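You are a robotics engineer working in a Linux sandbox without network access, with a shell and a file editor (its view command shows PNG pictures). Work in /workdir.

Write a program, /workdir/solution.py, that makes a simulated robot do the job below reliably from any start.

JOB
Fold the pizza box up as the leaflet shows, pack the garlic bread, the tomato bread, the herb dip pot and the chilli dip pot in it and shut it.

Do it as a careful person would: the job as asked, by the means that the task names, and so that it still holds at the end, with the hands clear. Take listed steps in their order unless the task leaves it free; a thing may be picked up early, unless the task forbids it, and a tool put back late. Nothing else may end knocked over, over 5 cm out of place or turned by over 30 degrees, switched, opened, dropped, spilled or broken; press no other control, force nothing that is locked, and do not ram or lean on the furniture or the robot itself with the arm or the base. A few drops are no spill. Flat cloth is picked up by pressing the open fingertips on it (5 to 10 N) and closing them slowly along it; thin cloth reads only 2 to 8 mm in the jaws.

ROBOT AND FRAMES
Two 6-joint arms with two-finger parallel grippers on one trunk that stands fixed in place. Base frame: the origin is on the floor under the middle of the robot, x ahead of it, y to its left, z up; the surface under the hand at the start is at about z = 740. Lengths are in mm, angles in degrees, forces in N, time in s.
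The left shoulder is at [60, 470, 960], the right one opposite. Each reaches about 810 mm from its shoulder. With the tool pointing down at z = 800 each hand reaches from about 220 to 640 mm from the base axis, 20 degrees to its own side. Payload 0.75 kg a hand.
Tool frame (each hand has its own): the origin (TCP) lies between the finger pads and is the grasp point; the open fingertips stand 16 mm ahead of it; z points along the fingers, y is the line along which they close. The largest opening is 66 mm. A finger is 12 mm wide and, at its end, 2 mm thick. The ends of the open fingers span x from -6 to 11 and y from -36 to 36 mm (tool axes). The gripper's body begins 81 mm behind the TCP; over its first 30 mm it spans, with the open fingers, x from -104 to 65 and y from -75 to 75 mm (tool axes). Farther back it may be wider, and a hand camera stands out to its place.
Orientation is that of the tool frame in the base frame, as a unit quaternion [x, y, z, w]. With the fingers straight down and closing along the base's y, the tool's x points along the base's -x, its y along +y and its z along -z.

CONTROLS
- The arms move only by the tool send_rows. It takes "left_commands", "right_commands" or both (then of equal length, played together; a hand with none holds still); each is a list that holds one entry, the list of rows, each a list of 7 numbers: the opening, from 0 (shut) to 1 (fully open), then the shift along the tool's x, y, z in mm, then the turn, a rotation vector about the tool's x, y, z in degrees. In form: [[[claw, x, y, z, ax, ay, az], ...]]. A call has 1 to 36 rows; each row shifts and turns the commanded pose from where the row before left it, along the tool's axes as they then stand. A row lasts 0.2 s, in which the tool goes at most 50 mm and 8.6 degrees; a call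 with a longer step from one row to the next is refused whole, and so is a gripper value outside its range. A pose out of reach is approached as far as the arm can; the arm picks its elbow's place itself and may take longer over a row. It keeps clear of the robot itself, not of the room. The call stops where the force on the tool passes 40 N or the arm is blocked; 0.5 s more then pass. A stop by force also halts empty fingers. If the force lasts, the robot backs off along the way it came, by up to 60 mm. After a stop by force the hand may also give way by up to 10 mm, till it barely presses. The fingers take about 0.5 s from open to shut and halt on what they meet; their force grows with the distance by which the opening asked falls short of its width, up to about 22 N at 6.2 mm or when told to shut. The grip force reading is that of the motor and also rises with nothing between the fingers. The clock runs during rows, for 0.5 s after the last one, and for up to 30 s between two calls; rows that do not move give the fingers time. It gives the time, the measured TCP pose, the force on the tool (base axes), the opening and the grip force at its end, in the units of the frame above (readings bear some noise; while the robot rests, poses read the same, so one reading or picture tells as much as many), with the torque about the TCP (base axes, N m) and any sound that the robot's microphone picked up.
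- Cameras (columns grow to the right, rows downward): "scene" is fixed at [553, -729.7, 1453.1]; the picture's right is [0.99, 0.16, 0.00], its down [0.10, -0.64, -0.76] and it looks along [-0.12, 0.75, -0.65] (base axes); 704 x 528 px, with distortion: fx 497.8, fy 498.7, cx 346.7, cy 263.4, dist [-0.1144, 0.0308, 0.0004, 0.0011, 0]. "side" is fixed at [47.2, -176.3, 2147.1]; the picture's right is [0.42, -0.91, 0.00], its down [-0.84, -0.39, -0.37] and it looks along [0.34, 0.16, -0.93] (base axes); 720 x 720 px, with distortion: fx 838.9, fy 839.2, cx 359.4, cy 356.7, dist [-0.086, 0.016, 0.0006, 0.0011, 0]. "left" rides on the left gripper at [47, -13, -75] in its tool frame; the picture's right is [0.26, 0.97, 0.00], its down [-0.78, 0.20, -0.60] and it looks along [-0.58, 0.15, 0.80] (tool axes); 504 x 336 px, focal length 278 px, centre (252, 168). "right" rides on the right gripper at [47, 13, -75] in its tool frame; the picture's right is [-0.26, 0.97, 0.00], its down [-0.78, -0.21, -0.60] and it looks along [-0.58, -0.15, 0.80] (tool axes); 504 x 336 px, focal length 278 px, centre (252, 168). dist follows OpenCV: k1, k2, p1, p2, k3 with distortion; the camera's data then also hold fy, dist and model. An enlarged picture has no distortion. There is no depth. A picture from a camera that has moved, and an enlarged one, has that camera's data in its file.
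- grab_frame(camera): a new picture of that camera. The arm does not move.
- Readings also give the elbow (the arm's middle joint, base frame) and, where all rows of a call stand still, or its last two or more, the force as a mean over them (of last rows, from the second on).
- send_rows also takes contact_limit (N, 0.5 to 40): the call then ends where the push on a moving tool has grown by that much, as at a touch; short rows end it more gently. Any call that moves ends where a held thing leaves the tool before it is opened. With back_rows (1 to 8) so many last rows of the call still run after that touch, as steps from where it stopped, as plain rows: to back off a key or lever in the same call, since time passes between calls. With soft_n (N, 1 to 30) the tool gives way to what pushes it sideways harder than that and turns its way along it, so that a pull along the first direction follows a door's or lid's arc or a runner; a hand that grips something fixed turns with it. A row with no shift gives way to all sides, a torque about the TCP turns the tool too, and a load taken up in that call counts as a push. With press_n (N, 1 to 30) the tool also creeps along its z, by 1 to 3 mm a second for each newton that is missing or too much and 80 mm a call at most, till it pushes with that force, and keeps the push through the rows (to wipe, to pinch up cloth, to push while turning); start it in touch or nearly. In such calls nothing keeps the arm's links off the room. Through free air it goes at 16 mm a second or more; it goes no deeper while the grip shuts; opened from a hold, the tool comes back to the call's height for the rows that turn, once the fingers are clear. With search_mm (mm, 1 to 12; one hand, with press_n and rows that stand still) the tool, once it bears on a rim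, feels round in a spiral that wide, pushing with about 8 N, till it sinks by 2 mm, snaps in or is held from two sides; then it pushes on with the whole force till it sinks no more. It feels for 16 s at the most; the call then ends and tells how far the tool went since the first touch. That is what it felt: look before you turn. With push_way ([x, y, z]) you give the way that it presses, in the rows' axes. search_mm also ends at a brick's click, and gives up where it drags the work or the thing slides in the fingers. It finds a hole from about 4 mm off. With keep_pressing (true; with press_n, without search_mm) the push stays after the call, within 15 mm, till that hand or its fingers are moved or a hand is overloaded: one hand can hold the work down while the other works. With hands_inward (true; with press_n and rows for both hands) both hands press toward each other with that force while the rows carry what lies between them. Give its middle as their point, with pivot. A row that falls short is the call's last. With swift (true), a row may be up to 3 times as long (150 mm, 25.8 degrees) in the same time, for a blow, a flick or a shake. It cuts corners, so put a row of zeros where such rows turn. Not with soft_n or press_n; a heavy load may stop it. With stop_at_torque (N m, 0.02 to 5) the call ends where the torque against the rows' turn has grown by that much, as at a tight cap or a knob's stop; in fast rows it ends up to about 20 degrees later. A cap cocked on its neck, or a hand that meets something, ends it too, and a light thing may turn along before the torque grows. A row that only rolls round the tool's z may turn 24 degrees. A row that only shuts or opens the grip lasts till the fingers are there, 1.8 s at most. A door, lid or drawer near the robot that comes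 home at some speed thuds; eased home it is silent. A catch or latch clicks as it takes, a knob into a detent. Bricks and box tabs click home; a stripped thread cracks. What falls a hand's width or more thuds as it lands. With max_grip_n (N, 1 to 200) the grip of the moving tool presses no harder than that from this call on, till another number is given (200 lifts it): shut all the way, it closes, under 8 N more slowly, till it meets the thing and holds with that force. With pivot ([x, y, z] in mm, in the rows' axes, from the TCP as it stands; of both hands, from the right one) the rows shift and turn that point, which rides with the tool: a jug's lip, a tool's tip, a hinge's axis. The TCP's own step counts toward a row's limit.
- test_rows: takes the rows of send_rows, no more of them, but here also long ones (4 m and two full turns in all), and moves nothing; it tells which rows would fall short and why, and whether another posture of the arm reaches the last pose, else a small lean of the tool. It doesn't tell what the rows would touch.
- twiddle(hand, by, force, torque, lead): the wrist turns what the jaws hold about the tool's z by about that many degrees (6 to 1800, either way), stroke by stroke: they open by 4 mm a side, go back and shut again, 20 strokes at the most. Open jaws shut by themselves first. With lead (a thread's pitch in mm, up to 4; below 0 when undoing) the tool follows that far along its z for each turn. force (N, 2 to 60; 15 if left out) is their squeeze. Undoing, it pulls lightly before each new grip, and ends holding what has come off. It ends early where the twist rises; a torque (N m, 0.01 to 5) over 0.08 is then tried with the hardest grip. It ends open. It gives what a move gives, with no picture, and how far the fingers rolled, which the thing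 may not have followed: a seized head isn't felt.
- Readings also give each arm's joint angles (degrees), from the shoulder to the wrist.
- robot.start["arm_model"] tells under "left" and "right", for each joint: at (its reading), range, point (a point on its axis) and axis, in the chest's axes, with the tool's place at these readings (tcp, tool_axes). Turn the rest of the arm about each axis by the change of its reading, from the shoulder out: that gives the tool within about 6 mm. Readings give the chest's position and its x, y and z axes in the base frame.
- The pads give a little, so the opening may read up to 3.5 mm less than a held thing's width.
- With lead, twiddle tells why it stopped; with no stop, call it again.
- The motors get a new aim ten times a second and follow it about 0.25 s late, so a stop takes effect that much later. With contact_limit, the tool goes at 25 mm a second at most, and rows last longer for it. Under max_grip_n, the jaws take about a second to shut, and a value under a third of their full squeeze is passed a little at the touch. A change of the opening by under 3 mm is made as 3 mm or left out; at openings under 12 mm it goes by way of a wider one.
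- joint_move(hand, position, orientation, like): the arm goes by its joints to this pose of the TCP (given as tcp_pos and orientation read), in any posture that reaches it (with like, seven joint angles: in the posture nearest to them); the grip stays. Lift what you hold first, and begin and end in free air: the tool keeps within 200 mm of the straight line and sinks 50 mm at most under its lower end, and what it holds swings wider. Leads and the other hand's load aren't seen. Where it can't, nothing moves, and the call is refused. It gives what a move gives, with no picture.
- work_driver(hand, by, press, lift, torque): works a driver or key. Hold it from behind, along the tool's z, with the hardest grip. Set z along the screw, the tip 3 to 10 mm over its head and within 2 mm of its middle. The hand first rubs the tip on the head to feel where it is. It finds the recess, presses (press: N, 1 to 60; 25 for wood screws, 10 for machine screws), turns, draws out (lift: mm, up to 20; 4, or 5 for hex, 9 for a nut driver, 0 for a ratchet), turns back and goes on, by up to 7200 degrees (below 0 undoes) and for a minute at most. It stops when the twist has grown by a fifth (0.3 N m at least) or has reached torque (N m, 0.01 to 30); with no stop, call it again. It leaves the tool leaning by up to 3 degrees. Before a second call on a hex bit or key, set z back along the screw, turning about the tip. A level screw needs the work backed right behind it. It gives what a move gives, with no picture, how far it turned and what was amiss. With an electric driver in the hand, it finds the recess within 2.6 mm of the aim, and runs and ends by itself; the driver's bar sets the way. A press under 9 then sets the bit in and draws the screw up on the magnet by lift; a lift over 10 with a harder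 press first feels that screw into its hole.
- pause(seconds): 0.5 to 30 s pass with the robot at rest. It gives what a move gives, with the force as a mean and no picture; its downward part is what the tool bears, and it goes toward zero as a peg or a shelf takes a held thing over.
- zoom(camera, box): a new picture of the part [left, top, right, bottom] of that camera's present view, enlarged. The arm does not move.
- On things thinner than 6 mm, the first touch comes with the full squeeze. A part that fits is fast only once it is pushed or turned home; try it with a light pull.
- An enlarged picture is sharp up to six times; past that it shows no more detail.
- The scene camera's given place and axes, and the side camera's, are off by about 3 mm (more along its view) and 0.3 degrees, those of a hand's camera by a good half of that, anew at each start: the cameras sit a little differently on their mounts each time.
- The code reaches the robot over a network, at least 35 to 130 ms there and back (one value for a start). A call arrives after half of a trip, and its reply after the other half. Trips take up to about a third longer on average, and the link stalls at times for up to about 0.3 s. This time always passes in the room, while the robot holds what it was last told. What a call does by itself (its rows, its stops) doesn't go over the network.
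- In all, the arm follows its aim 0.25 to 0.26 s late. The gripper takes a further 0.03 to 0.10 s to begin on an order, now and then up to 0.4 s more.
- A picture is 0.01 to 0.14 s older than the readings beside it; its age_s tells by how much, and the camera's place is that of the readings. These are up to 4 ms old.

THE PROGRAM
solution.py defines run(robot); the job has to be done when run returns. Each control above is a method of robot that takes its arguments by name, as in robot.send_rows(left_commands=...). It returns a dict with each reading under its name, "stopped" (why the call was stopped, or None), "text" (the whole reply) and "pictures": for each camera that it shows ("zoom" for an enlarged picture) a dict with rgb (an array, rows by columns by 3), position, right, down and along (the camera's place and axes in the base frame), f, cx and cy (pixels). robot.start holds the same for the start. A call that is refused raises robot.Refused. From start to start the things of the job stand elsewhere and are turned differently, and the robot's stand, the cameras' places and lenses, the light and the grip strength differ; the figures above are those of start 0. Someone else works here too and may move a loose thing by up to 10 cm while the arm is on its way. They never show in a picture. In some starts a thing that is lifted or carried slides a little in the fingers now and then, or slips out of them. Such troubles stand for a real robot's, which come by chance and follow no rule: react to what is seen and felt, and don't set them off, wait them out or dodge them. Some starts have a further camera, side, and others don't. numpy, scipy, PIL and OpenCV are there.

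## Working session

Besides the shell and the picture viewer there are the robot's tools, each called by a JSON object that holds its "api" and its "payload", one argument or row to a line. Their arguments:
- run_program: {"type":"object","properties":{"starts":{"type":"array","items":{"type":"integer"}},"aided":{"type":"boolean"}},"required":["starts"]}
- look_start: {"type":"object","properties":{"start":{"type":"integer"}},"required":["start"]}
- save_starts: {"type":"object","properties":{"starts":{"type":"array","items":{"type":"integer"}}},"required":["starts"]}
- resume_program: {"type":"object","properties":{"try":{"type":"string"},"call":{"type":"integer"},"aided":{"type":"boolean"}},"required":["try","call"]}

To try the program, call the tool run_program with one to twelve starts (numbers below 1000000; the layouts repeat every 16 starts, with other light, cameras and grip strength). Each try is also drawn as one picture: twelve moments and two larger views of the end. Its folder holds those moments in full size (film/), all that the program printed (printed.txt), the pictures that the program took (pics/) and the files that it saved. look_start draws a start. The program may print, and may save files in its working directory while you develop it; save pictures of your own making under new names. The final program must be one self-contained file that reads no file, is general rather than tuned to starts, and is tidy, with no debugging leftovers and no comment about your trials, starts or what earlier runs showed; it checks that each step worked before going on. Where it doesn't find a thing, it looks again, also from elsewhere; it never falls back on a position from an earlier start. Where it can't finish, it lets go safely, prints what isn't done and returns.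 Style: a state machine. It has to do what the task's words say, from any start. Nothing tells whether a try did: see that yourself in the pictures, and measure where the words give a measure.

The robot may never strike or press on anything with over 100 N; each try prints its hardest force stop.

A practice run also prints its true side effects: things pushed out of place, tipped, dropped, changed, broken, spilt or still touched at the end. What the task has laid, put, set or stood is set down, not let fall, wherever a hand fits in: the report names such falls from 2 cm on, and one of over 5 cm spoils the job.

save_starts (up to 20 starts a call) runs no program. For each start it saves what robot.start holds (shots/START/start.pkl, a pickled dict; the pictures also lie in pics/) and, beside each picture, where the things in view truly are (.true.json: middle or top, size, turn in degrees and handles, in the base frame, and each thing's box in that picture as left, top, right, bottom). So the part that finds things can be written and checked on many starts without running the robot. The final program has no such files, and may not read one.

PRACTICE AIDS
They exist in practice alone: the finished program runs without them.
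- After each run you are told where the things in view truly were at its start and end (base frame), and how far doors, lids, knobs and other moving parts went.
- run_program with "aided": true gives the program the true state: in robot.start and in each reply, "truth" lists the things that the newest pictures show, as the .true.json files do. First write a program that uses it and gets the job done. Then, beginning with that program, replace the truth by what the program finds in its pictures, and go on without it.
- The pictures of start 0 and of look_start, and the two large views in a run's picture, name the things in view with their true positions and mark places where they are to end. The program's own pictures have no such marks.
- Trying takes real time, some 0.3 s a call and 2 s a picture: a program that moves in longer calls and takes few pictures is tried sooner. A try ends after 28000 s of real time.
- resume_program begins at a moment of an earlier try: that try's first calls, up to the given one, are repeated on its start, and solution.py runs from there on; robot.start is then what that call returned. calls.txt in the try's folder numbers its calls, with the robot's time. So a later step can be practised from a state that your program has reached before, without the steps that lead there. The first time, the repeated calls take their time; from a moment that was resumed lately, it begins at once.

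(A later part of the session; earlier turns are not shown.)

```bash
cd /workdir && cat src/c_box.py
```

```text
# ------------------------------------------------------------------- the box

def both_halves(half):
    return half + [(-u, v) for u, v in reversed(half)]


def pair(name, parent, out, outline):
    """A panel on the far side of the box and its twin on the near side."""
    return {f"{side} {name}": (parent.format(side), vec(s * out[0], out[1], 0), [(s * u, v) for u, v in outline])
            for side, s in SIDES.items()}


SIDES = {"near": -1, "far": 1}
CARD = 3.0
# Each panel's parent, its way out from the crease, and its outline, which begins on that crease.
# Base and back wall both have their angle taken from the table, as the base can tip about their crease.
# In the flat blank, u runs across it to the far side and v along it from the lid to the front wall.
PANELS = {
    "base": ("", Y, both_halves([(91.5, -96.5), (91.5, 96.6)])),
    **pair("wall", "base", X, [(91.5, -92.9), (139.5, -92.9), (139.5, 93.4), (91.5, 93.4)]),
    **pair("front ear", "{} wall", Y, [(95, 93.4), (95, 154.5), (127.5, 154.5), (137.5, 134), (137.5, 93.4)]),
    **pair("back ear", "{} wall", -Y, [(95, -92.9), (95, -147), (127, -147), (137.3, -128), (137.5, -92.9)]),
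    "front wall": ("base", Y, both_halves([(92.7, 96.6), (92.7, 144.6)])),
    "wall top": ("front wall", Y, both_halves([(88.5, 144.6), (88.5, 151.5)])),
    "inner wall": ("wall top", Y, both_halves([(88.3, 151.5), (85.3, 198.7), (69, 198.7), (65, 201.7),
                                               (35.5, 201.7), (32, 198.7)])),
    "back wall": ("", -Y, both_halves([(91.4, -96.5), (91.4, -144.5)])),
    "lid": ("back wall", -Y, both_halves([(87.2, -144.5), (87.2, -327.5)])),
    **pair("wing", "lid", X, [(87.2, -150), (94, -151), (100, -154.5), (110, -164.5), (118.7, -177),
                              (127, -193.5), (127, -303.5), (87.2, -320)]),
    "flap": ("lid", -Y, both_halves([(82, -327.5), (70, -365.8)])),
}
NAMES = list(PANELS)
OUTLINES = [np.array([(u, v, CARD / 2) for u, v in outline]) for _, _, outline in PANELS.values()]
LEAST_ANGLE = vec(*(-33 if name == "lid" or "ear" in name else 0 for name in NAMES))
MAP_CORNER = vec(-150, -380)


def study_panels():
    """Points along all outlines (panel, place, way along, way out), a map of the flat blank,
    and for each panel the creases that move it."""
    edges, flat = [], np.full((1200, 600), 255, np.uint8)
    moved_by = np.zeros((len(NAMES), len(NAMES)))
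    for k, (outline, (parent, _, _)) in enumerate(zip(OUTLINES, PANELS.values())):
        cv2.fillPoly(flat, [np.round((outline[:, :2] - MAP_CORNER) * 2).astype(np.int32)], k)
        sense = np.sign(np.cross(outline, np.roll(outline, -1, 0))[:, 2].sum())
        for a, b in zip(outline, np.roll(outline, -1, 0)):
            length = np.linalg.norm(b - a)
            for t in (np.arange(length // 6) + 0.5) / max(length // 6, 1):
                edges.append((k, a + t * (b - a), unit(b - a), sense * cross(unit(b - a), Z)))
        if parent:
            moved_by[k] = moved_by[NAMES.index(parent)]
        moved_by[k, k] = 1
    return (*map(np.array, zip(*edges)), flat, moved_by)


EDGE_PANEL, EDGE_PLACE, EDGE_ALONG, EDGE_OUT, FLAT_MAP, MOVED_BY = study_panels()
Edges = namedtuple("Edges", "index P q n outer")


class Box:
    """The box on the table: x and y of its base, its turn, and the angle of each crease."""

    def __init__(self, state):
        self.state = np.array(state, float)
        self.origin, self.yaw = vec(*self.state[:2], TABLE), self.state[2]
        self.B = rz(math.radians(self.yaw))
        self.U, self.V = self.B[:, 0], self.B[:, 1]
        self._frames = None

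    @staticmethod
    def flat(x, y, yaw):
        return Box(np.r_[x, y, yaw, np.zeros(len(NAMES))])

    def __getitem__(self, name):
        return self.state[3 + NAMES.index(name)]

    def folded(self, angles):
        state = self.state.copy()
        for name, angle in angles.items():
            state[3 + NAMES.index(name)] = angle
        return Box(state)

    def at(self, x, y, yaw):
        return Box(np.r_[x, y, yaw, self.state[3:]])

    def place(self, stations):
        """Takes stations from the box's frame (u, v, height) into the room."""
        return [s._replace(p=None if s.p is None else self.origin + self.B @ s.p,
                           R=None if s.R is None else self.B @ s.R,
                           push=None if s.push is None else self.B @ s.push) for s in stations]

    def P(self, u, v, z):
        return self.origin + self.B @ vec(u, v, z)

    def frames(self):
        """Each panel's turn and shift from the flat blank into the room."""
        if self._frames is None:
            frames = {"": (self.B, self.origin)}
            for (name, (parent, out, _)), outline, angle in zip(PANELS.items(), OUTLINES, self.state[3:]):
                R, t = frames[parent]
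                folded = R @ turn(cross(out, Z), angle)
                frames[name] = folded, t + (R - folded) @ outline[0]
            self._frames = [np.array([frames[name][i] for name in NAMES]) for i in (0, 1)]
        return self._frames

    def polygons(self):
        return [outline @ R.T + t for outline, R, t in zip(OUTLINES, *self.frames())]

    def points(self):
        Rs, ts = self.frames()
        return np.einsum("nij,nj->ni", Rs[EDGE_PANEL], EDGE_PLACE) + ts[EDGE_PANEL]

    def surface(self):
        """The points of the outlines, and some across the lid."""
        P = self.points()
        lid = P[EDGE_PANEL == NAMES.index("lid")][::4]
        return np.concatenate([P[::2]] + [lid.mean(0) + k * (lid - lid.mean(0)) for k in (0.25, 0.62)])

    def first_hit(self, eye, P):
        """Which panel each ray from the eye through P meets first (-1: none), and how far beyond P."""
        Rs, ts = self.frames()
        start, way = np.einsum("kij,ki->kj", Rs, eye - ts), (P - eye) @ Rs
        t = (CARD / 2 - start[:, 2:]) / (way[..., 2] + 1e-9)
        cell = np.clip((start[:, None, :2] + t[..., None] * way[..., :2] - MAP_CORNER) * 2 + 0.5, 0, [599, 1199])
        cell = cell.astype(int)
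        t[(FLAT_MAP[cell[..., 1], cell[..., 0]] != np.arange(len(NAMES))[:, None]) | (t <= 0)] = np.inf
        nearest = t.min(0)
        return np.where(nearest < np.inf, t.argmin(0), -1), (nearest - 1) * np.linalg.norm(P - eye, axis=1)

    def edges(self, view):
        """The edge points that a view should show: outer ones with no card behind them, and inner ones."""
        (Rs, ts), P = self.frames(), self.points()
        q = view.project(P)
        index = np.flatnonzero(np.all((q > 3) & (q < view.size - 3), 1) & (view.depth(P) > 30))
        P, R = P[index], Rs[EDGE_PANEL[index]]
        along, out = (np.einsum("nij,nj->ni", R, way[index]) for way in (EDGE_ALONG, EDGE_OUT))
        across = np.cross(P - view.p, along)
        sideways = np.linalg.norm(across, axis=1)
        across *= (np.sign((across * out).sum(1)) / (sideways + 1e-9))[:, None]
        behind, beyond = self.first_hit(view.p, P + across * (2 + view.depth(P) / view.f[0] * 1.5)[:, None])
        normal = Rs[behind][:, :, 2]
        slanted = np.abs((normal * R[:, :, 2]).sum(1)) < 0.8
        apart = np.abs(((P - ts[behind]) * normal).sum(1) - CARD / 2) > 4
        seen = (self.first_hit(view.p, P + 0.5 * out)[1] > -4) & (sideways > 0.25 * view.depth(P))
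        seen &= (behind < 0) | (apart & (beyond > 0)) | (slanted & (beyond > -6))
        outer = behind < 0
        P = P + across * (outer * CARD / 2 * np.abs((across * R[:, :, 2]).sum(1)))[:, None]
        return Edges(index[seen], P[seen], *view.normals(P[seen], along[seen], across[seen]), outer[seen])

    def gradients(self, index, P, g):
        """How g . P changes with each number of the state, for points of the outlines."""
        Rs, ts = self.frames()
        creases = np.array([R @ outline[0] + t for outline, R, t in zip(OUTLINES, Rs, ts)])
        ways = np.array([R @ cross(PANELS[name][1], Z) for name, R in zip(NAMES, Rs)])
        swing = (np.cross(P, g) @ ways.T - g @ np.cross(ways, creases).T) * MOVED_BY[EDGE_PANEL[index]]
        return np.c_[g[:, :2], np.radians(np.cross(P - self.origin, g)[:, 2]), np.radians(swing)]


# ------------------------------------------------- finding the box in pictures

Sighting = namedtuple("Sighting", "box spread share count")


def find_edges(view, edges, reach):
    """How far from where it is expected each edge lies in the picture, and which are found."""
    offset, found = steepest(*falls(view.warm, view.hidden, edges.q, edges.n, reach), 22)
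    found &= np.nan_to_num(sample(view.card, edges.q + (offset[:, None] + 2.5) * edges.n), nan=1) < 0.5
    s, fall = falls(view.light, view.hidden, edges.q, edges.n, min(reach, 4))
    inner_offset, inner_found = steepest(s, np.abs(fall), 0.08)
    return np.where(edges.outer, offset, inner_offset), np.where(edges.outer, found, inner_found & (reach < 7))


def cover_score(views, box):
    """How much card, and how little table, the box would cover."""
    polygons = box.polygons()
    return sum(4 * view.evidence[view.mask(polygons, 0.5) > 0].sum() for view in views)


def edge_score(views, box):
    """How well the pictures show the edges that the box would have."""
    score = 0
    for view in views:
        edges = box.edges(view)
        fall = np.abs(falls(view.light, view.hidden, edges.q, edges.n, 1.5)[1]).max(1)
        width = np.minimum(view.f[0] / view.depth(edges.P), 1.5) * (sample(view.hidden, edges.q, 0, 1) == 0)
        score += 25 * ((np.clip((fall - 0.04) / 0.1, 0, 1) - 0.4) * width).sum()
    return score


def climb(score, x, steps, first, last):
    """Pattern search for the highest score, with steps that shrink from `first` to `last` times."""
    best, size = score(x), first
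    while size >= last:
        tried = [x + sign * size * step for step in steps for sign in (1, -1)]
        scores = [score(y) for y in tried]
        if max(scores) > best + 1e-6:
            best, x = max(scores), tried[np.argmax(scores)]
        else:
            size /= 2
    return x


def slide_to_fit(views, box, leeway):
    """Shifts and turns the box, by about `leeway` mm, to where it covers the most card."""
    def score(x):
        away = (x - box.state[:3]) * [1, 1, 3] / leeway
        return cover_score(views, box.at(*x)) - 40 * away @ away

    turns = [np.r_[box.U[:2] * v * 0.006, 0.35] for v in (0, -120, -250)]
    return box.at(*climb(score, box.state[:3], [X, Y, *turns], max(leeway / 2, 3), 1.5))


def swing_to_fit(views, box, name, expected, spread):
    """Sets one crease to the angle that suits the pictures best."""
    tried = np.arange(LEAST_ANGLE[NAMES.index(name)], expected + 2.5 * spread + 1, 3.0)
    boxes = [box.folded({name: angle}) for angle in tried]
    scores = [cover_score(views, b) + edge_score(views, b) for b in boxes]
    return boxes[np.argmax(scores - 25 * np.minimum(((tried - expected) / spread)**2, 6))]


def fit_edges(views, box, prior, spread):
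    """Fits the whole state, and a small shift of each camera, to the edges in the pictures."""
    size = len(prior)
    x = np.r_[box.state, np.zeros(3 * len(views))]
    mean = np.r_[prior, x[size:]]
    firmness = 1 / np.concatenate([spread] + [view.doubt for view in views])**2
    for reach in (7, 5, 4, 3, 2.5):
        box, rows, misses, trust, expected, good = Box(x[:size]), [], [], [], 0, 0
        for k, view in enumerate(views):
            mine = slice(size + 3 * k, size + 3 * k + 3)
            view = view.placed(view.p + x[mine], view.R)
            edges = box.edges(view)
            offset, found = find_edges(view, edges, reach)
            g = np.column_stack([((view.project(edges.P + e) - edges.q) * edges.n).sum(1) for e in (X, Y, Z)])
            J = np.zeros((len(g), len(x)))
            J[:, :size], J[:, mine] = box.gradients(edges.index, edges.P, g), -g
            pixels = np.linalg.norm(g, axis=1)
            rows.append(J[found])
            misses.append(offset[found])
            trust.append(1 / (0.6 + (np.where(edges.outer, 1.0, 3.0) * pixels)**2)[found])
            clear = edges.outer & (sum(sample(view.hidden, edges.q + s * edges.n, 0, 1) for s in (-3, 3)) == 0)
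            expected += clear.sum()
            good += (clear & found & (np.abs(offset) < 1.5 + 0.5 * pixels)).sum()
        J, miss, trust, step = np.concatenate(rows), np.concatenate(misses), np.concatenate(trust), 0 * x
        for _ in range(5):
            w = trust / (1 + (2.5 * (miss - J @ step) / reach)**2)**2
            information = J.T @ (J * w[:, None]) + np.diag(firmness)
            step = np.linalg.solve(information, J.T @ (w * miss) + firmness * (mean - x))
        x = x + step
    x[3:size] = np.maximum(x[3:size], LEAST_ANGLE)
    return Sighting(Box(x[:size]), np.sqrt(np.diag(np.linalg.inv(information)))[:size], good / max(expected, 1), good)


def track(views, box, leeway, changed):
    """Finds the box near where it was. `changed` gives creases with their likely angle and its spread."""
    spread = np.r_[leeway, leeway, leeway / 3, np.where(box.state[3:] == 0, 0.01, 3.0)]
    for name, (_, doubt) in changed.items():
        spread[3 + NAMES.index(name)] = doubt
    guess = box = box.folded({name: angle for name, (angle, _) in changed.items()})
    if leeway > 3:
        box = slide_to_fit(views, box, leeway)
    for _ in range(min(len(changed), 2)):
        box = box.at(*fit_edges(views, box, np.r_[guess.state[:3], box.state[3:]], spread).box.state[:3])
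        for name, (angle, doubt) in changed.items():
            box = swing_to_fit(views, box, name, angle, doubt)
    if changed:
        box = slide_to_fit(views, box, 3)
    seen = fit_edges(views, box, np.r_[guess.state[:3], box.state[3:]], spread)
    return seen._replace(box=Box(np.where(spread < 0.1, guess.state, seen.box.state)))


def search_near(views, box):
    """Tries the box as it is folded at all places and turns not too far from where it was."""
    tried = [box.state[:3] + (x, y, yaw) for x in range(-120, 121, 20) for y in range(-120, 121, 20)
             for yaw in range(-30, 31, 10)]
    return box.at(*max(tried, key=lambda x: cover_score(views, box.at(*x))))


def search_blank(views):
    """Tries the flat blank's shape all over the table."""
    corner, shape, mm = vec(-100, -750), (280, 400), 4.0
    evidence = sum(view.from_above(view.card - view.table, corner, shape, mm, TABLE) for view in views)
    best = (-np.inf, None)
    for yaw in range(-180, 180, 3):
        inner = np.zeros((201, 201), np.uint8)
        for polygon in Box.flat(0, 0, yaw).polygons():
            cv2.fillPoly(inner, [np.round(polygon[:, 1::-1] / mm + 100).astype(np.int32)], 1)
        rim = cv2.dilate(inner, np.ones((13, 13))) - inner
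        border = inner - cv2.erode(inner, np.ones((13, 13)))
        kernel = inner / inner.sum() + border / border.sum() - 1.5 * rim / rim.sum()
        score = cv2.filter2D(evidence, -1, kernel.astype(np.float32), borderType=cv2.BORDER_CONSTANT)
        at = np.unravel_index(np.argmax(score), shape)
        if score[at] > best[0]:
            best = (score[at], Box.flat(*(corner + mm * np.array(at)), yaw))
    return best[1]
```

```bash
cd /workdir && cat src/e_arm.py
```

```text
# ---------------------------------------------------------------------- arms

OPEN = 66.0
TIP = vec(3, 0, 14)
NO_PUSH = np.zeros(3)
# A station: place, axes, opening, push, and the longest step and the fewest rows on the way there.
At = namedtuple("At", "p R gap push step rows", defaults=(None, None, None, None, None, 1))
FINGER_EDGES = np.array([
    [(7.2, -33.5, 18.53), (-3.77, -33.5, 19.04), Y], [(8.81, 33.5, 14.93), (-1.34, 33.5, 14.91), -Y],
    [(-3.94, -33.6, 16.75), (-9.79, -35, -5.29), Y], [(-1.85, 33.6, 13.43), (-8.19, 35, -6.59), -Y],
    [(5.89, -35.5, 21.54), (11.73, -42, -1.56), X], [(9.28, 34, 13.21), (16.03, 38, -11.88), X]])
# The hand as balls (place from the fingertips, radius): first the shut fingers, then the body.
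HAND_BALLS = np.array([(0, s * y, z, r) for s in (1, -1) for y, z, r in ((2, -4, 5), (4, -20, 9), (7, -42, 15), (9, -68, 22))]
                      + [(2, -55, -104, 24), (2, 0, -104, 25), (2, 55, -104, 24), (47, 0, -100, 27),
                         (-50, 0, -135, 27), (-97, 0, -135, 29), (0, 0, -150, 35), (0, 0, -205, 40)], float)
FINGERS = 8
RADII = np.r_[HAND_BALLS[:, 3], [36] * 5]


class Arm:
    """One arm. Its poses are those of the point midway between the fingertips, as they truly stand."""

    def __init__(self, rig, name):
        self.rig, self.name = rig, name
        self.side = 1 if name == "left" else -1
        self.shoulder = vec(*rig.reading["chest position"]) + rig.reading["arm_model"][name]["point"][1]
        self.error = np.zeros(len(ERROR_SPREAD))
        self.mount = np.zeros(3)
        self.aim = self.lead = self.joints()
        self.sent = self.read_pose()
        self.heading, self.trim = np.zeros(6), np.zeros(6)
        self.gap, self.push = OPEN, NO_PUSH

    def read(self, what):
        return np.array(self.rig.reading[f"{self.name}_{what}"], float)

    def width(self):
        return float(self.read("gripper_width"))

    def read_pose(self):
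        return self.read("tcp_pos"), Rotation.from_quat(self.read("orientation")).as_matrix()

    def joints(self):
        rough = np.radians(np.delete(self.read("joint angles"), 2)) * MIRROR[self.name]
        fine = inverse(self.shoulder, *self.read_pose(), rough)
        return fine if fine is not None and np.abs(fine - rough).max() < 0.02 else rough

    def pose_at(self, q):
        p, R = forward(self.shoulder, q, self.error)
        return p + R @ TIP, R

    def pose(self):
        return self.pose_at(self.joints())

    def aimed(self):
        return self.pose_at(self.aim)

    def balls(self, q, gap):
        """The middles of the balls that stand for hand and forearm."""
        elbow, wrist, tcp, R, _ = links(self.shoulder, q, self.error)
        hand = HAND_BALLS[:, :3] + TIP
        hand[:FINGERS, 1] += np.sign(hand[:FINGERS, 1]) * gap / 2
        return np.r_[tcp + hand @ R.T, wrist + np.outer([0.2, 0.4, 0.6, 0.8, 1], elbow - wrist)]

    def solve(self, p, R, like=None, rounds=3):
        """The joint readings at which the fingertips stand at a pose, or None if there are none."""
        offsets = np.radians(self.error[:6])
        q = vec(0, 0, 0, 0, 1, 0) if like is None else like
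        tcp, flange = p - R @ TIP, R @ from_rotvec(self.error[18:]).T
        for i in range(rounds):
            tcp = tcp + p - self.pose_at(q)[0] if i else tcp
            q = inverse(self.shoulder, tcp, flange, q + offsets)
            if q is None:
                return None
            q = q - offsets
        return q if np.all(q > LOW + 0.03) and np.all(q < HIGH - 0.03) else None

    def command_for(self, q, push=NO_PUSH):
        """The pose to ask for so that the joints come to q in spite of weight and friction."""
        give = give_way(self.shoulder, q, push)
        lead = q + give
        self.heading = np.where(np.abs(lead - self.lead) > 2e-4, np.sign(lead - self.lead), self.heading)
        self.heading[1:3] = np.where(np.abs(give) > 0.003, np.sign(give), self.heading)[1:3]
        self.aim, self.lead, self.push = q, lead, push
        sag, friction = sag_and_friction(self.shoulder, q)
        return forward(self.shoulder, lead - sag + friction * self.heading + self.trim)

    def rows_to(self, q, gap, push):
        p, R = self.command_for(q, push)
        p0, R0 = self.sent
        w = rotvec(R0.T @ R)
        n = int(max(np.linalg.norm(p - p0) / 49, np.linalg.norm(w) / 8.5)) + 1
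        self.sent, self.gap = (p, R), gap
        return [[float(np.clip(gap / OPEN, 0, 1)), *((R0 @ from_rotvec(w * i / n)).T @ (p - p0) / n).tolist(),
                 *(w / n).tolist()] for i in range(n)]

    def line(self, way, step=25, start=None):
        """Joint readings, openings and pushes along straight lines through a list of stations."""
        (q, gap, push), path = start or (self.aim, self.gap, self.push), []
        p0, R0 = self.pose_at(q)
        for station in way:
            p, R, end_gap, end_push = (old if new is None else new for old, new in zip((p0, R0, gap, push), station))
            w = rotvec(R0.T @ R)
            n = int(max(np.linalg.norm(p - p0) / (station.step or step), np.linalg.norm(w) / 6,
                        np.linalg.norm(end_push - push) / 8, station.rows - 1)) + 1
            for t in np.arange(1, n + 1) / n:
                q = self.solve(p0 + t * (p - p0), R0 @ from_rotvec(t * w), q)
                if q is None:
                    raise Trouble(f"the {self.name} arm cannot reach {np.round(p)}")
                path.append((q, gap + t * (end_gap - gap), push + t * (end_push - push)))
            p0, R0, gap, push = p, R, end_gap, end_push
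        return path

    def sweep(self, start, q, gap, pace=1.0):
        """The same along a straight line in the joints."""
        poses = [self.pose_at(start + t * (q - start)) for t in np.linspace(0, 1, 9)]
        length = sum(max(np.linalg.norm(b[0] - a[0]) / 36, np.linalg.norm(rotvec(a[1].T @ b[1])) / 7)
                     for a, b in zip(poses, poses[1:]))
        n = int(length / pace) + 2
        return [(start + t * (q - start), gap, NO_PUSH) for t in np.arange(1, n + 1) / n]

    def move(self, *way, step=25, **options):
        self.rig.play({self: self.line(way, step)}, **options)

    def grip(self, gap, rows=1, **options):
        self.rig.play({self: [(self.aim, gap, self.push)] * rows}, **options)

    def leave(self, gap=None, up=60, **options):
        """Stops pushing, sets the opening and goes straight up."""
        self.move(At(gap=gap, push=NO_PUSH, rows=3), At(self.aimed()[0] + up * Z), **options)

    def settle(self, within=0.8):
        """Takes out what is left between the aim and the readings. The hand must be free."""
        for _ in range(3):
            miss = self.aim - self.joints()
            if np.linalg.norm(self.pose()[0] - self.aimed()[0]) < within:
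                break
            matters = np.abs(miss) > np.radians([0.04, 0.04, 0.06, 0.12, 0.12, 0.5])
            self.heading = np.where(matters, np.sign(miss), self.heading)
            self.trim = np.clip(self.trim + 0.8 * miss * matters, -0.012, 0.012)
            self.grip(self.gap)

    def is_astray(self):
        """Whether a free hand stands somewhere else than it was sent."""
        (p, R), (aim, aimed_axes) = self.pose(), self.aimed()
        return np.linalg.norm(p - aim) > 15 or np.linalg.norm(rotvec(R @ aimed_axes.T)) > 3.5

    def resync(self):
        """After a stop the commanded pose is not known: sets it anew where the hand stands."""
        self.aim = self.lead = self.joints()
        self.heading, self.trim = np.zeros(6), np.zeros(6)
        self.sent = p, R = self.command_for(self.aim)
        try:
            self.rig.call("joint_move", hand=self.name, position=p.tolist(),
                          orientation=Rotation.from_matrix(R).as_quat().tolist(),
                          like=np.insert(np.degrees(self.aim * MIRROR[self.name]), 2, 0).tolist())
        except self.rig.robot.Refused:
            self.sent = self.read_pose()

    def shot(self):
        """A picture from the hand's camera, with the camera's place in the tool's frame, and the joints."""
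        view = View(self.rig.call("grab_frame", camera=self.name)["pictures"][self.name])
        p, R = self.read_pose()
        view.doubt = vec(0.4, 0.4, 1.2)
        return view.placed(R.T @ (view.p - p), R.T @ view.R), self.joints()

    def in_room(self, view, q):
        p, R = forward(self.shoulder, q, self.error)
        return view.placed(p + R @ (view.p + self.mount), R @ view.R)

    def view(self):
        return self.in_room(*self.shot())

    def find_mount(self, views):
        """Measures where the camera sits from the outline of the open fingers in its pictures."""
        mirror = vec(1, self.side, 1)
        t = np.linspace(0.12, 0.88, 10)[:, None]
        P = np.concatenate([a + t * (b - a) for a, b, _ in FINGER_EDGES]) * mirror
        along = np.repeat([unit(b - a) for a, b, _ in FINGER_EDGES], len(t), 0) * mirror
        out = np.repeat(FINGER_EDGES[:, 2], len(t), 0) * mirror
        bright = np.percentile([v.rgb.max(-1) for v in views], 70, axis=0).astype(np.float32)
        dark = -cv2.GaussianBlur(bright, (0, 0), 0.7)
        view = views[0].placed(np.mean([v.p for v in views], 0), views[0].R)
        x = np.zeros(3)
        for reach in (18, 10, 5, 3):
            q, n = view.placed(view.p + x, view.R).normals(P, along, out)
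            offset, found = steepest(*falls(dark, np.zeros(dark.shape), q, n, reach), 15)
            hits = q + offset[:, None] * n
            for _ in range(4):
                r, J = jacobian(lambda x: ((view.placed(view.p + x, view.R).project(P) - hits) * n).sum(1), x)
                w = found / (1 + (4 * r / reach)**2)
                x = x - np.linalg.solve(J.T @ (J * w[:, None]) + 0.05 * np.eye(3), J.T @ (w * r))
        self.mount = x

    def calibrate(self, shots, blank):
        """Fits the arm's build errors to pictures of the flat blank. Returns how many pictures agree."""
        self.find_mount([view for view, _ in shots])
        for reaches, spread in (((45, 32, 22, 14, 8, 5, 3), (12, 5)), ((20, 12, 6, 3), (8, 2.5)), ((6, 3, 3), (6, 1.5))):
            sightings = []
            for view, q in shots:
                tcp, R = forward(self.shoulder, q, self.error)
                x, information, count = fit_camera(self.in_room(view, q), blank, tcp, reaches, spread)
                if count > 28:
                    doubt = np.linalg.inv(information + 1e-4 * np.eye(6)) + np.diag(np.repeat([0.35, 0.1], 3)**2)
                    weight = np.linalg.cholesky(np.linalg.inv(doubt)).T
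                    sightings.append((q, tcp + x[:3], from_rotvec(x[3:]) @ R, weight))
            if not sightings:
                return 0

            def misfit(e):
                poses = [forward(self.shoulder, q, e) for q, *_ in sightings]
                return np.concatenate([weight @ np.r_[p - tcp, rotvec(R @ seen.T)]
                                       for (p, R), (_, tcp, seen, weight) in zip(poses, sightings)] + [e / ERROR_SPREAD])

            fit = least_squares(misfit, self.error, loss="soft_l1", max_nfev=25)
            self.error = fit.x
        misses = np.linalg.norm(fit.fun[:6 * len(sightings)].reshape(-1, 6), axis=1)
        DEBUG(self.name, "calib", misses, self.error, self.mount)
        return int((misses < 5).sum())


def fit_camera(view, box, about, reaches, spread):
    """Shifts and turns a camera about a point till the box's outline fits its picture.

    Returns the correction, its information matrix and how many edge points fit."""
    x, prior = np.zeros(6), np.diag(1 / np.repeat(spread, 3)**2)
    for reach in reaches:
        seen = view.moved(x, about)
        edges = box.edges(seen)
        offset, found = find_edges(seen, edges, reach)
        found &= edges.outer
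        P, n, hits = edges.P[found], edges.n[found], (edges.q + offset[:, None] * edges.n)[found]
        for _ in range(4):
            r, J = jacobian(lambda x: ((view.moved(x, about).project(P) - hits) * n).sum(1), x)
            w = 1 / (1 + (6 * r / reach)**2)**2 / (0.17 * reach)**2
            information = J.T @ (J * w[:, None])
            x = x - np.linalg.solve(information + prior, J.T @ (w * r) + prior @ x)
    return x, information, int((np.abs(r) < 0.8).sum())


class Rig:
    """The robot: its newest readings and its two arms."""

    def __init__(self, robot):
        self.robot, self.reading = robot, robot.start
        self.clicks = 0
        self.left, self.right = self.arms = [Arm(self, name) for name in HANDS]

    def call(self, control, **arguments):
        reply = getattr(self.robot, control)(**arguments)
        if "left_tcp_pos" in reply:
            self.reading = reply
        lines = reply["text"].split("\n")
        self.clicks += sum(line.count("click") for line in lines if line.startswith("heard"))
        cut_short = reply.get("stopped") or "".join(line for line in lines if "out of reach" in line)
        if cut_short and control != "joint_move":
            for arm in self.arms:
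                arm.gap = arm.gap if arm.gap == 0 else arm.width()
                arm.resync()
            raise Stopped(cut_short)
        return reply

    def wait(self, seconds):
        self.call("pause", seconds=seconds)

    def play(self, paths, **options):
        """Plays joint paths of one arm or both."""
        rows = {arm: [] for arm in paths}
        for i in range(max(map(len, paths.values()))):
            parts = {arm: arm.rows_to(*path[min(i, len(path) - 1)]) for arm, path in paths.items()}
            for arm, part in parts.items():
                rows[arm] += part + [[part[-1][0]] + [0.0] * 6] * (max(map(len, parts.values())) - len(part))
        for i in range(0, max(map(len, rows.values())), 36):
            self.call("send_rows", **{f"{arm.name}_commands": [r[i:i + 36]] for arm, r in rows.items()}, **options)
```

```bash
cd /workdir && cat src/f_work.py
```

```text
# ------------------------------------------------- planning, looking and holding

# A move that one arm may make in several postures. `options` lists (cost, posture), `way(posture, box)`
# gives its stations in the room, and the balls from index `shun` on have to keep clear of the box.
Move = namedtuple("Move", "arm options way shun but", defaults=(FINGERS, None))
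Choice = namedtuple("Choice", "score room posture balls")
Hold = namedtuple("Hold", "hand spot gap force options")
NO_CHOICE = Choice(-np.inf, -1, None, None)
TOUCHING = len(RADII) - 1
# The share of the way by which dragged card stays behind the fingers.
SLIP = 0.12


def across(out, leans=(0, 8, 16, 24, 32)):
    """Postures that close along `out`, with the wrist leaning to either side."""
    return [(0.6 * abs(lean), turn(out, lean) @ axes(s * cross(out, Z)))
            for s in (1, -1) for lean in sorted({*leans, *(-x for x in leans)})]


def on_box(arm, options, way, shun=FINGERS):
    """A move whose stations are given in the box's frame."""
    return Move(arm, options, lambda posture, box: box.place(way(posture)), shun)


def corner_lift(R):
    """How much higher than its lowest corner the middle of a leaning fingertip is."""
    return 5.5 * abs(R[2, 0]) * Z


HOLDS = {
    "lid's end": Hold("right", vec(0, -300, 3), 50, 20, [(0.3 * lean + 6 * (s > 0), axes(s * Y, -lean * Y))
                                                         for s in (1, -1) for lean in (10, 20, 30)]),
    "front": Hold("left", vec(0, 170, 3), 50, 20, [(0, axes(s * Y, 15 * Y)) for s in (1, -1)]),
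    "floor from behind": Hold("right", vec(0, -55, 2), 12, 18, [(0.3 * t, turn(Y, -t) @ axes(-Y, -lean * Y))
                                                                for lean in (25, 32, 39) for t in (0, 10, 20)]),
    "floor from the front": Hold("left", vec(0, -60, 3.5), 0, 20, [(c, turn(X, -38) @ R) for c, R in across(Y, (0, 8))]),
    "lid": Hold("left", vec(0, -155, 0), 10, 18, [(0.3 * abs(lean - 40), axes(-Y, lean * Y)) for lean in (35, 40, 45)]),
}


class Worker:
    """What the robot knows of box and room, and the moves that all steps of the job share."""

    def __init__(self, robot):
        self.rig = Rig(robot)
        self.left, self.right = self.rig.arms
        self.scene = View(robot.start["pictures"]["scene"])
        self.room = Room()
        self.box = None
        self.unsure = {}
        self.holding = None
        self.locked = False

    def other(self, arm):
        return self.right if arm is self.left else self.left

    def go(self, arm, *way, **options):
        arm.move(*self.box.place(way), **options)

    # Planning

    def other_balls(self, arm):
        other = self.other(arm)
        return other.balls(other.aim, other.gap)

    def clearance(self, arm, q, gap, obstacles, shun=0, but=None):
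        """The least distance of an arm from table, room, box and other arm."""
        balls, (surface, others) = arm.balls(q, gap), obstacles
        least = min(self.room.clearance(balls, RADII, but), (balls[:, 2] - RADII - TABLE)[FINGERS:].min())
        if surface is not None:
            least = min(least, (cdist(balls[shun:], surface).min(1) - RADII[shun:]).min())
        if others is not None:
            least = min(least, (cdist(balls, others) - RADII - RADII[:, None]).min())
        return least

    def choose(self, move, box, others):
        """The posture that leaves the most room, in the joints and around the arm, for its cost."""
        best, obstacles = NO_CHOICE, (box and box.surface(), others)
        for cost, posture in sorted(move.options, key=lambda option: option[0]):
            q, room = None, 22
            for station in move.way(posture, box):
                if room <= max(best.score + cost, 0):
                    break
                q = move.arm.solve(station.p, station.R, q, rounds=2)
                if q is None:
                    room = -1
                    break
                room = min(room, np.degrees(min((q - LOW).min(), (HIGH - q).min(), q[4] - 0.09, 0.8 * (q[2] - 0.4))))
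                gap = OPEN if station.gap is None else station.gap
                room = min(room, self.clearance(move.arm, q, gap, obstacles, move.shun, move.but) + 3)
            if room > max(best.score + cost, 0):
                best = Choice(room - cost, room, posture, move.arm.balls(q, gap))
        return best

    def posture_for(self, move):
        choice = self.choose(move, self.box, self.other_balls(move.arm))
        if choice is NO_CHOICE:
            raise Trouble(f"the {move.arm.name} arm has no room for its move")
        DEBUG(*(["   posture", move.arm.name, round(choice.room), round(choice.room - choice.score)] if choice.room < 12 else []))
        return choice.posture

    def swing(self, arm, goal, lowest=85):
        """Goes up, across and down to a station in the room, high enough to clear everything."""
        if not arm.push.any() and arm.is_astray():
            DEBUG("   astray", arm.name, arm.pose()[0] - arm.aimed()[0])
            arm.resync()
        obstacles, best = (self.box and self.box.surface(), self.other_balls(arm)), (np.inf, None, None)
        gap = arm.gap if goal.gap is None else goal.gap
        for via, height in [(via, height) for via in (False, True) for height in range(lowest, 300, 45)]:
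            ends = [self.above(arm, *arm.aimed(), height, arm.aim), self.above(arm, goal.p, goal.R, height, None)]
            if ends[0] is None or ends[1] is None:
                continue
            stops = [ends[0][1], *([self.home_joints(arm)] if via else []), ends[1][1]]
            way = stops[:1] + [q for a, b in zip(stops, stops[1:]) for q, _, _ in arm.sweep(a, b, gap, 1.3)]
            rooms = vec(*(min(self.clearance(arm, q, gap, obstacles), arm.pose_at(q)[0][2] - TABLE - 25) for q in way))
            steps = np.arange(len(way))
            lack = (np.minimum(np.minimum(rooms[0] + 3 * steps, rooms[-1] + 3 * steps[::-1]), 14) - rooms).max()
            if lack < best[0]:
                best = (lack, ends[0][0], stops)
            if lack < 1:
                break
        lack, top, stops = best
        DEBUG(*(["   swing", arm.name, "lacks", lack] if lack > 4 else []))
        if lack > 17:
            raise Trouble(f"the {arm.name} arm has no free way to {np.round(goal.p)}")
        path = arm.line([At(top, push=NO_PUSH)])
        for a, b in zip([path[-1][0], *stops[1:]], stops[1:]):
            path += arm.sweep(a, b, gap)
        arm.trim = np.zeros(6)
        self.rig.play({arm: path + arm.line([At(goal.p)], start=path[-1])})

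    @staticmethod
    def above(arm, p, R, height, like):
        """A place that the arm can reach at that height, over p if it can, and its joints there."""
        p = vec(p[0], p[1], max(p[2], TABLE + height))
        for back in range(0, 61, 12):
            place = p + back * unit((arm.shoulder - p) * [1, 1, 0])
            q = arm.solve(place, R, like)
            if q is not None and (q[2] > 0.35 or like is not None):
                return place, q
        return None

    @staticmethod
    def home_joints(arm):
        return arm.solve(vec(310, 440 * arm.side, TABLE + 260), axes(X))

    def park(self, arm):
        if np.abs(arm.aim - self.home_joints(arm)).max() > 0.05:
            self.swing(arm, At(*arm.pose_at(self.home_joints(arm)), OPEN), 130)

    def arrange(self, moves, inset, hold=None):
        """Moves the box, if need be, to where the moves can be made, `inset` from the table's edge or more."""
        def rate(box):
            choices = [self.choose(self.hold_move(hold), box, None)] if hold else []
            for move in moves:
                if not any(choice is NO_CHOICE for choice in choices):
                    beside = hold and move.arm.name != HOLDS[hold].hand
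                    choices.append(self.choose(move, box, choices[0].balls if beside else None))
            spare = min(self.room.clearance(box.surface()), 40)
            return (min(spare / 2, *(min(c.room, c.score / 2 + 2) for c in choices)),
                    spare / 4 + sum(min(c.room, 14) - 0.3 * (c.room - c.score) for c in choices))

        nearest = self.room.edge + inset
        for attempt in range(3):
            here = self.box
            room, score = rate(here) if here.origin[0] > nearest - 6 and abs(here.yaw) < 7 else (-1, -np.inf)
            if room > (5 if attempt == 0 else 2):
                return
            places = [here.at(x, y, 0) for x in max(nearest + 4, 375) + vec(0, 20, 45) for y in range(50, 250, 15)]
            rated = [(rate(box)[1] - 0.02 * np.linalg.norm(box.origin - here.origin), box)
                     for box in places if self.can_slide(box)]
            gain, goal = max(rated + [(score + 3, here)], key=lambda pair: pair[0])
            if gain == -np.inf:
                raise NoRoom("there is no place for the box that suits the next move")
            if goal is here:
                return
            self.slide_box(goal)

    def can_slide(self, goal):
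        """Whether the box, on its way there, keeps clear of what else is on the table."""
        rooms = [self.room.clearance(Box(self.box.state + t * (goal.state - self.box.state)).surface())
                 for t in (0, 0.33, 0.67, 1)]
        return min(rooms[1:3]) > min(rooms[0] - 2, 5) and rooms[3] > 8

    def slide_box(self, goal):
        """Takes the locked box along by its front wall. Before that it is dragged, by both hands if it has to turn."""
        DEBUG("slide", self.box.state[:3], "to", goal.state[:3])
        spots = {self.left: vec(0, 93, 27) if self.locked else vec(0, 30, CARD)}
        if not self.locked and abs(self.box.yaw - goal.yaw) > 4:
            spots[self.right] = vec(0, -250, CARD)
        self.release()
        self.park(self.right)
        ways, beyond = {}, Box(goal.state + (0 if self.locked else SLIP) * (goal.state - self.box.state))
        for arm, spot in spots.items():
            def way(R, box):
                return [b.place([At(spot + corner_lift(R), R, 30 if self.locked else 50)])[0] for b in (box, beyond)]

            R = self.hover(Move(arm, across(Y) if self.locked else across(X) + across(Y), way))
            ways[arm] = start, end = way(R, self.box)
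            if self.locked:
                arm.move(start)
                self.pinch(arm, "the front wall", 5)
            else:
                arm.move(At(start.p + 6 * Z), start._replace(step=3), At(push=-10 * Z))
        rows = 6 + int(max(np.linalg.norm(end.p - start.p) for start, end in ways.values()) / 7)
        self.rig.play({arm: arm.line([At(end.p, end.R, push=arm.push + (2 if self.locked else 5) * unit(end.p - start.p),
                                         rows=rows), At(rows=2)]) for arm, (start, end) in ways.items()})
        self.box = goal
        for arm, (start, _) in ways.items():
            arm.leave(start.gap)
        self.park(self.right)
        self.inspect(self.left, 25)

    # Looking

    def look(self, arm, leeway=4):
        """Brings the box up to date from a picture of a hand's camera."""
        seen = track([arm.view()], self.box, leeway, self.unsure)
        DEBUG_LOOK(self, arm, seen, leeway)
        if seen.count / max(seen.share, 0.01) < 15 and leeway < 10:
            return
        if seen.share < 0.6:
            raise Trouble("the box does not look as expected")
        self.box, self.unsure = seen.box, {}

    def face(self, arm, target, heading, distance=290):
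        """Brings a hand's camera to look down at a place in the room, along a level heading if it can."""
        def way(posture, box):
            spin, lean, farther = posture
            R = axes(turn(Z, spin) @ heading, lean * unit((arm.shoulder - target) * [1, 1, 0]))
            sight = R @ unit(vec(-0.5, 0.1 * arm.side, 0.85))
            return [At(target - (distance + farther) * sight + R @ vec(-44, 13 * arm.side, 89), R, OPEN)]

        move = Move(arm, [(abs(spin) / 5 + lean / 3 + farther / 10, (spin, lean, farther)) for lean in (0, 15, 30)
                          for spin in (0, 25, -25, 50, -50, 90, -90) for farther in (0, 60, 120)], way, 0)
        self.swing(arm, way(self.posture_for(move), self.box)[0])

    def inspect(self, arm, leeway=10, target=None):
        """Looks at the box from its own end of the table."""
        target = target or ((0, 80, 10) if arm is self.left else (0, -240, 10))
        self.face(arm, self.box.P(*target), -arm.side * self.box.V, 290 if arm is self.left else 320)
        self.look(arm, leeway)

    def scene_view(self):
        view = View(self.rig.call("grab_frame", camera="scene")["pictures"]["scene"])
        view.doubt = vec(3, 3, 3)
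        return view.placed(self.scene.p, self.scene.R)

    def find_box_again(self):
        """Looks for the box with both hands and the scene camera, doubting the creases last worked on."""
        self.park(self.left)
        self.park(self.right)
        views = [self.scene_view()]
        for arm, v in ((self.left, 40), (self.right, -150)):
            self.face(arm, self.box.P(0, v, 0), -arm.side * self.box.V, 400)
            views.append(arm.view())
            self.park(arm)
        doubted = {name: (angle, max(spread, 15)) for name, (angle, spread) in self.unsure.items()}
        seen = track(views, self.box, 25, doubted)
        if seen.share < 0.8:
            doubted = {**{name: (self.box[name], 15) for name in NAMES if self.box[name]}, **doubted}
            seen = max(seen, track(views, search_near(views, seen.box), 20, doubted), key=lambda s: s.count)
        DEBUG_LOOK(self, None, seen, 25, views)
        self.box, self.unsure = seen.box, {}

    # Holding and getting ready

    def pinch(self, arm, what, least=0.8, **options):
        arm.grip(0, max_grip_n=200, **options)
        DEBUG("   pinch", what, arm.width())
        if arm.width() < least:
            raise Trouble(f"the {arm.name} hand has missed {what}")

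    def hold_move(self, name):
        hold = HOLDS[name]
        return on_box(getattr(self.rig, hold.hand), hold.options, lambda R: [
            At(hold.spot + corner_lift(R) + up * Z, R, hold.gap) for up in (70, 0)])

    def hold(self, name):
        """Has one hand press a part of the box on the table."""
        self.release()
        move = self.hold_move(name)
        over, down = move.way(self.posture_for(move), self.box)
        self.swing(move.arm, over)
        self.holding = name
        move.arm.move(At(down.p + 5 * Z), down._replace(step=3), At(push=-HOLDS[name].force * Z))
        if name == "lid":
            self.box, self.unsure["base"] = self.box.folded({"back wall": 0, "lid": 0}), (6, 8)

    def release(self):
        if self.holding:
            name, self.holding = self.holding, None
            if name == "lid":
                self.box = self.box.folded({"base": 0})
                self.unsure.pop("base", None)
                self.unsure.update({"back wall": (15, 12), "lid": (-2, 6)})
            getattr(self.rig, HOLDS[name].hand).leave(up=75)

    def hover(self, move, up=60):
        """Chooses a posture, goes over the move's first station and looks. Returns the posture."""
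        posture = self.posture_for(move)
        first = move.way(posture, self.box)[0]
        self.swing(move.arm, first._replace(p=first.p + up * Z, gap=OPEN))
        self.look(move.arm, 10 if self.unsure else 4)
        first = move.way(posture, self.box)[0]
        move.arm.move(At(first.p + up * Z, first.R, first.gap))
        return posture

    def prepare(self, move, hold=None, inset=95, also=(), up=60):
        """Gets box and other hand ready for a move, and hovers over its first station."""
        self.arrange([move, *also], inset, hold)
        if hold != self.holding or not hold or self.choose(move, self.box, self.other_balls(move.arm)).room < 8:
            self.release()
            self.park(move.arm if hold else self.other(move.arm))
            if hold:
                self.hold(hold)
        return self.hover(move, up)

    def back_off(self):
        """After trouble: lets go of the box and draws both hands clear."""
        for arm in self.rig.arms:
            p, R = arm.aimed()
            if np.abs(arm.aim - self.home_joints(arm)).max() > 0.05:
                arm.move(At(gap=min(arm.width() + 16, OPEN), push=NO_PUSH, rows=3), max_grip_n=200)
                clear = self.above(arm, p - 45 * R[:, 2], R, 0, arm.aim)
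                if clear:
                    arm.move(At(clear[0]), step=10)
        self.release()
```

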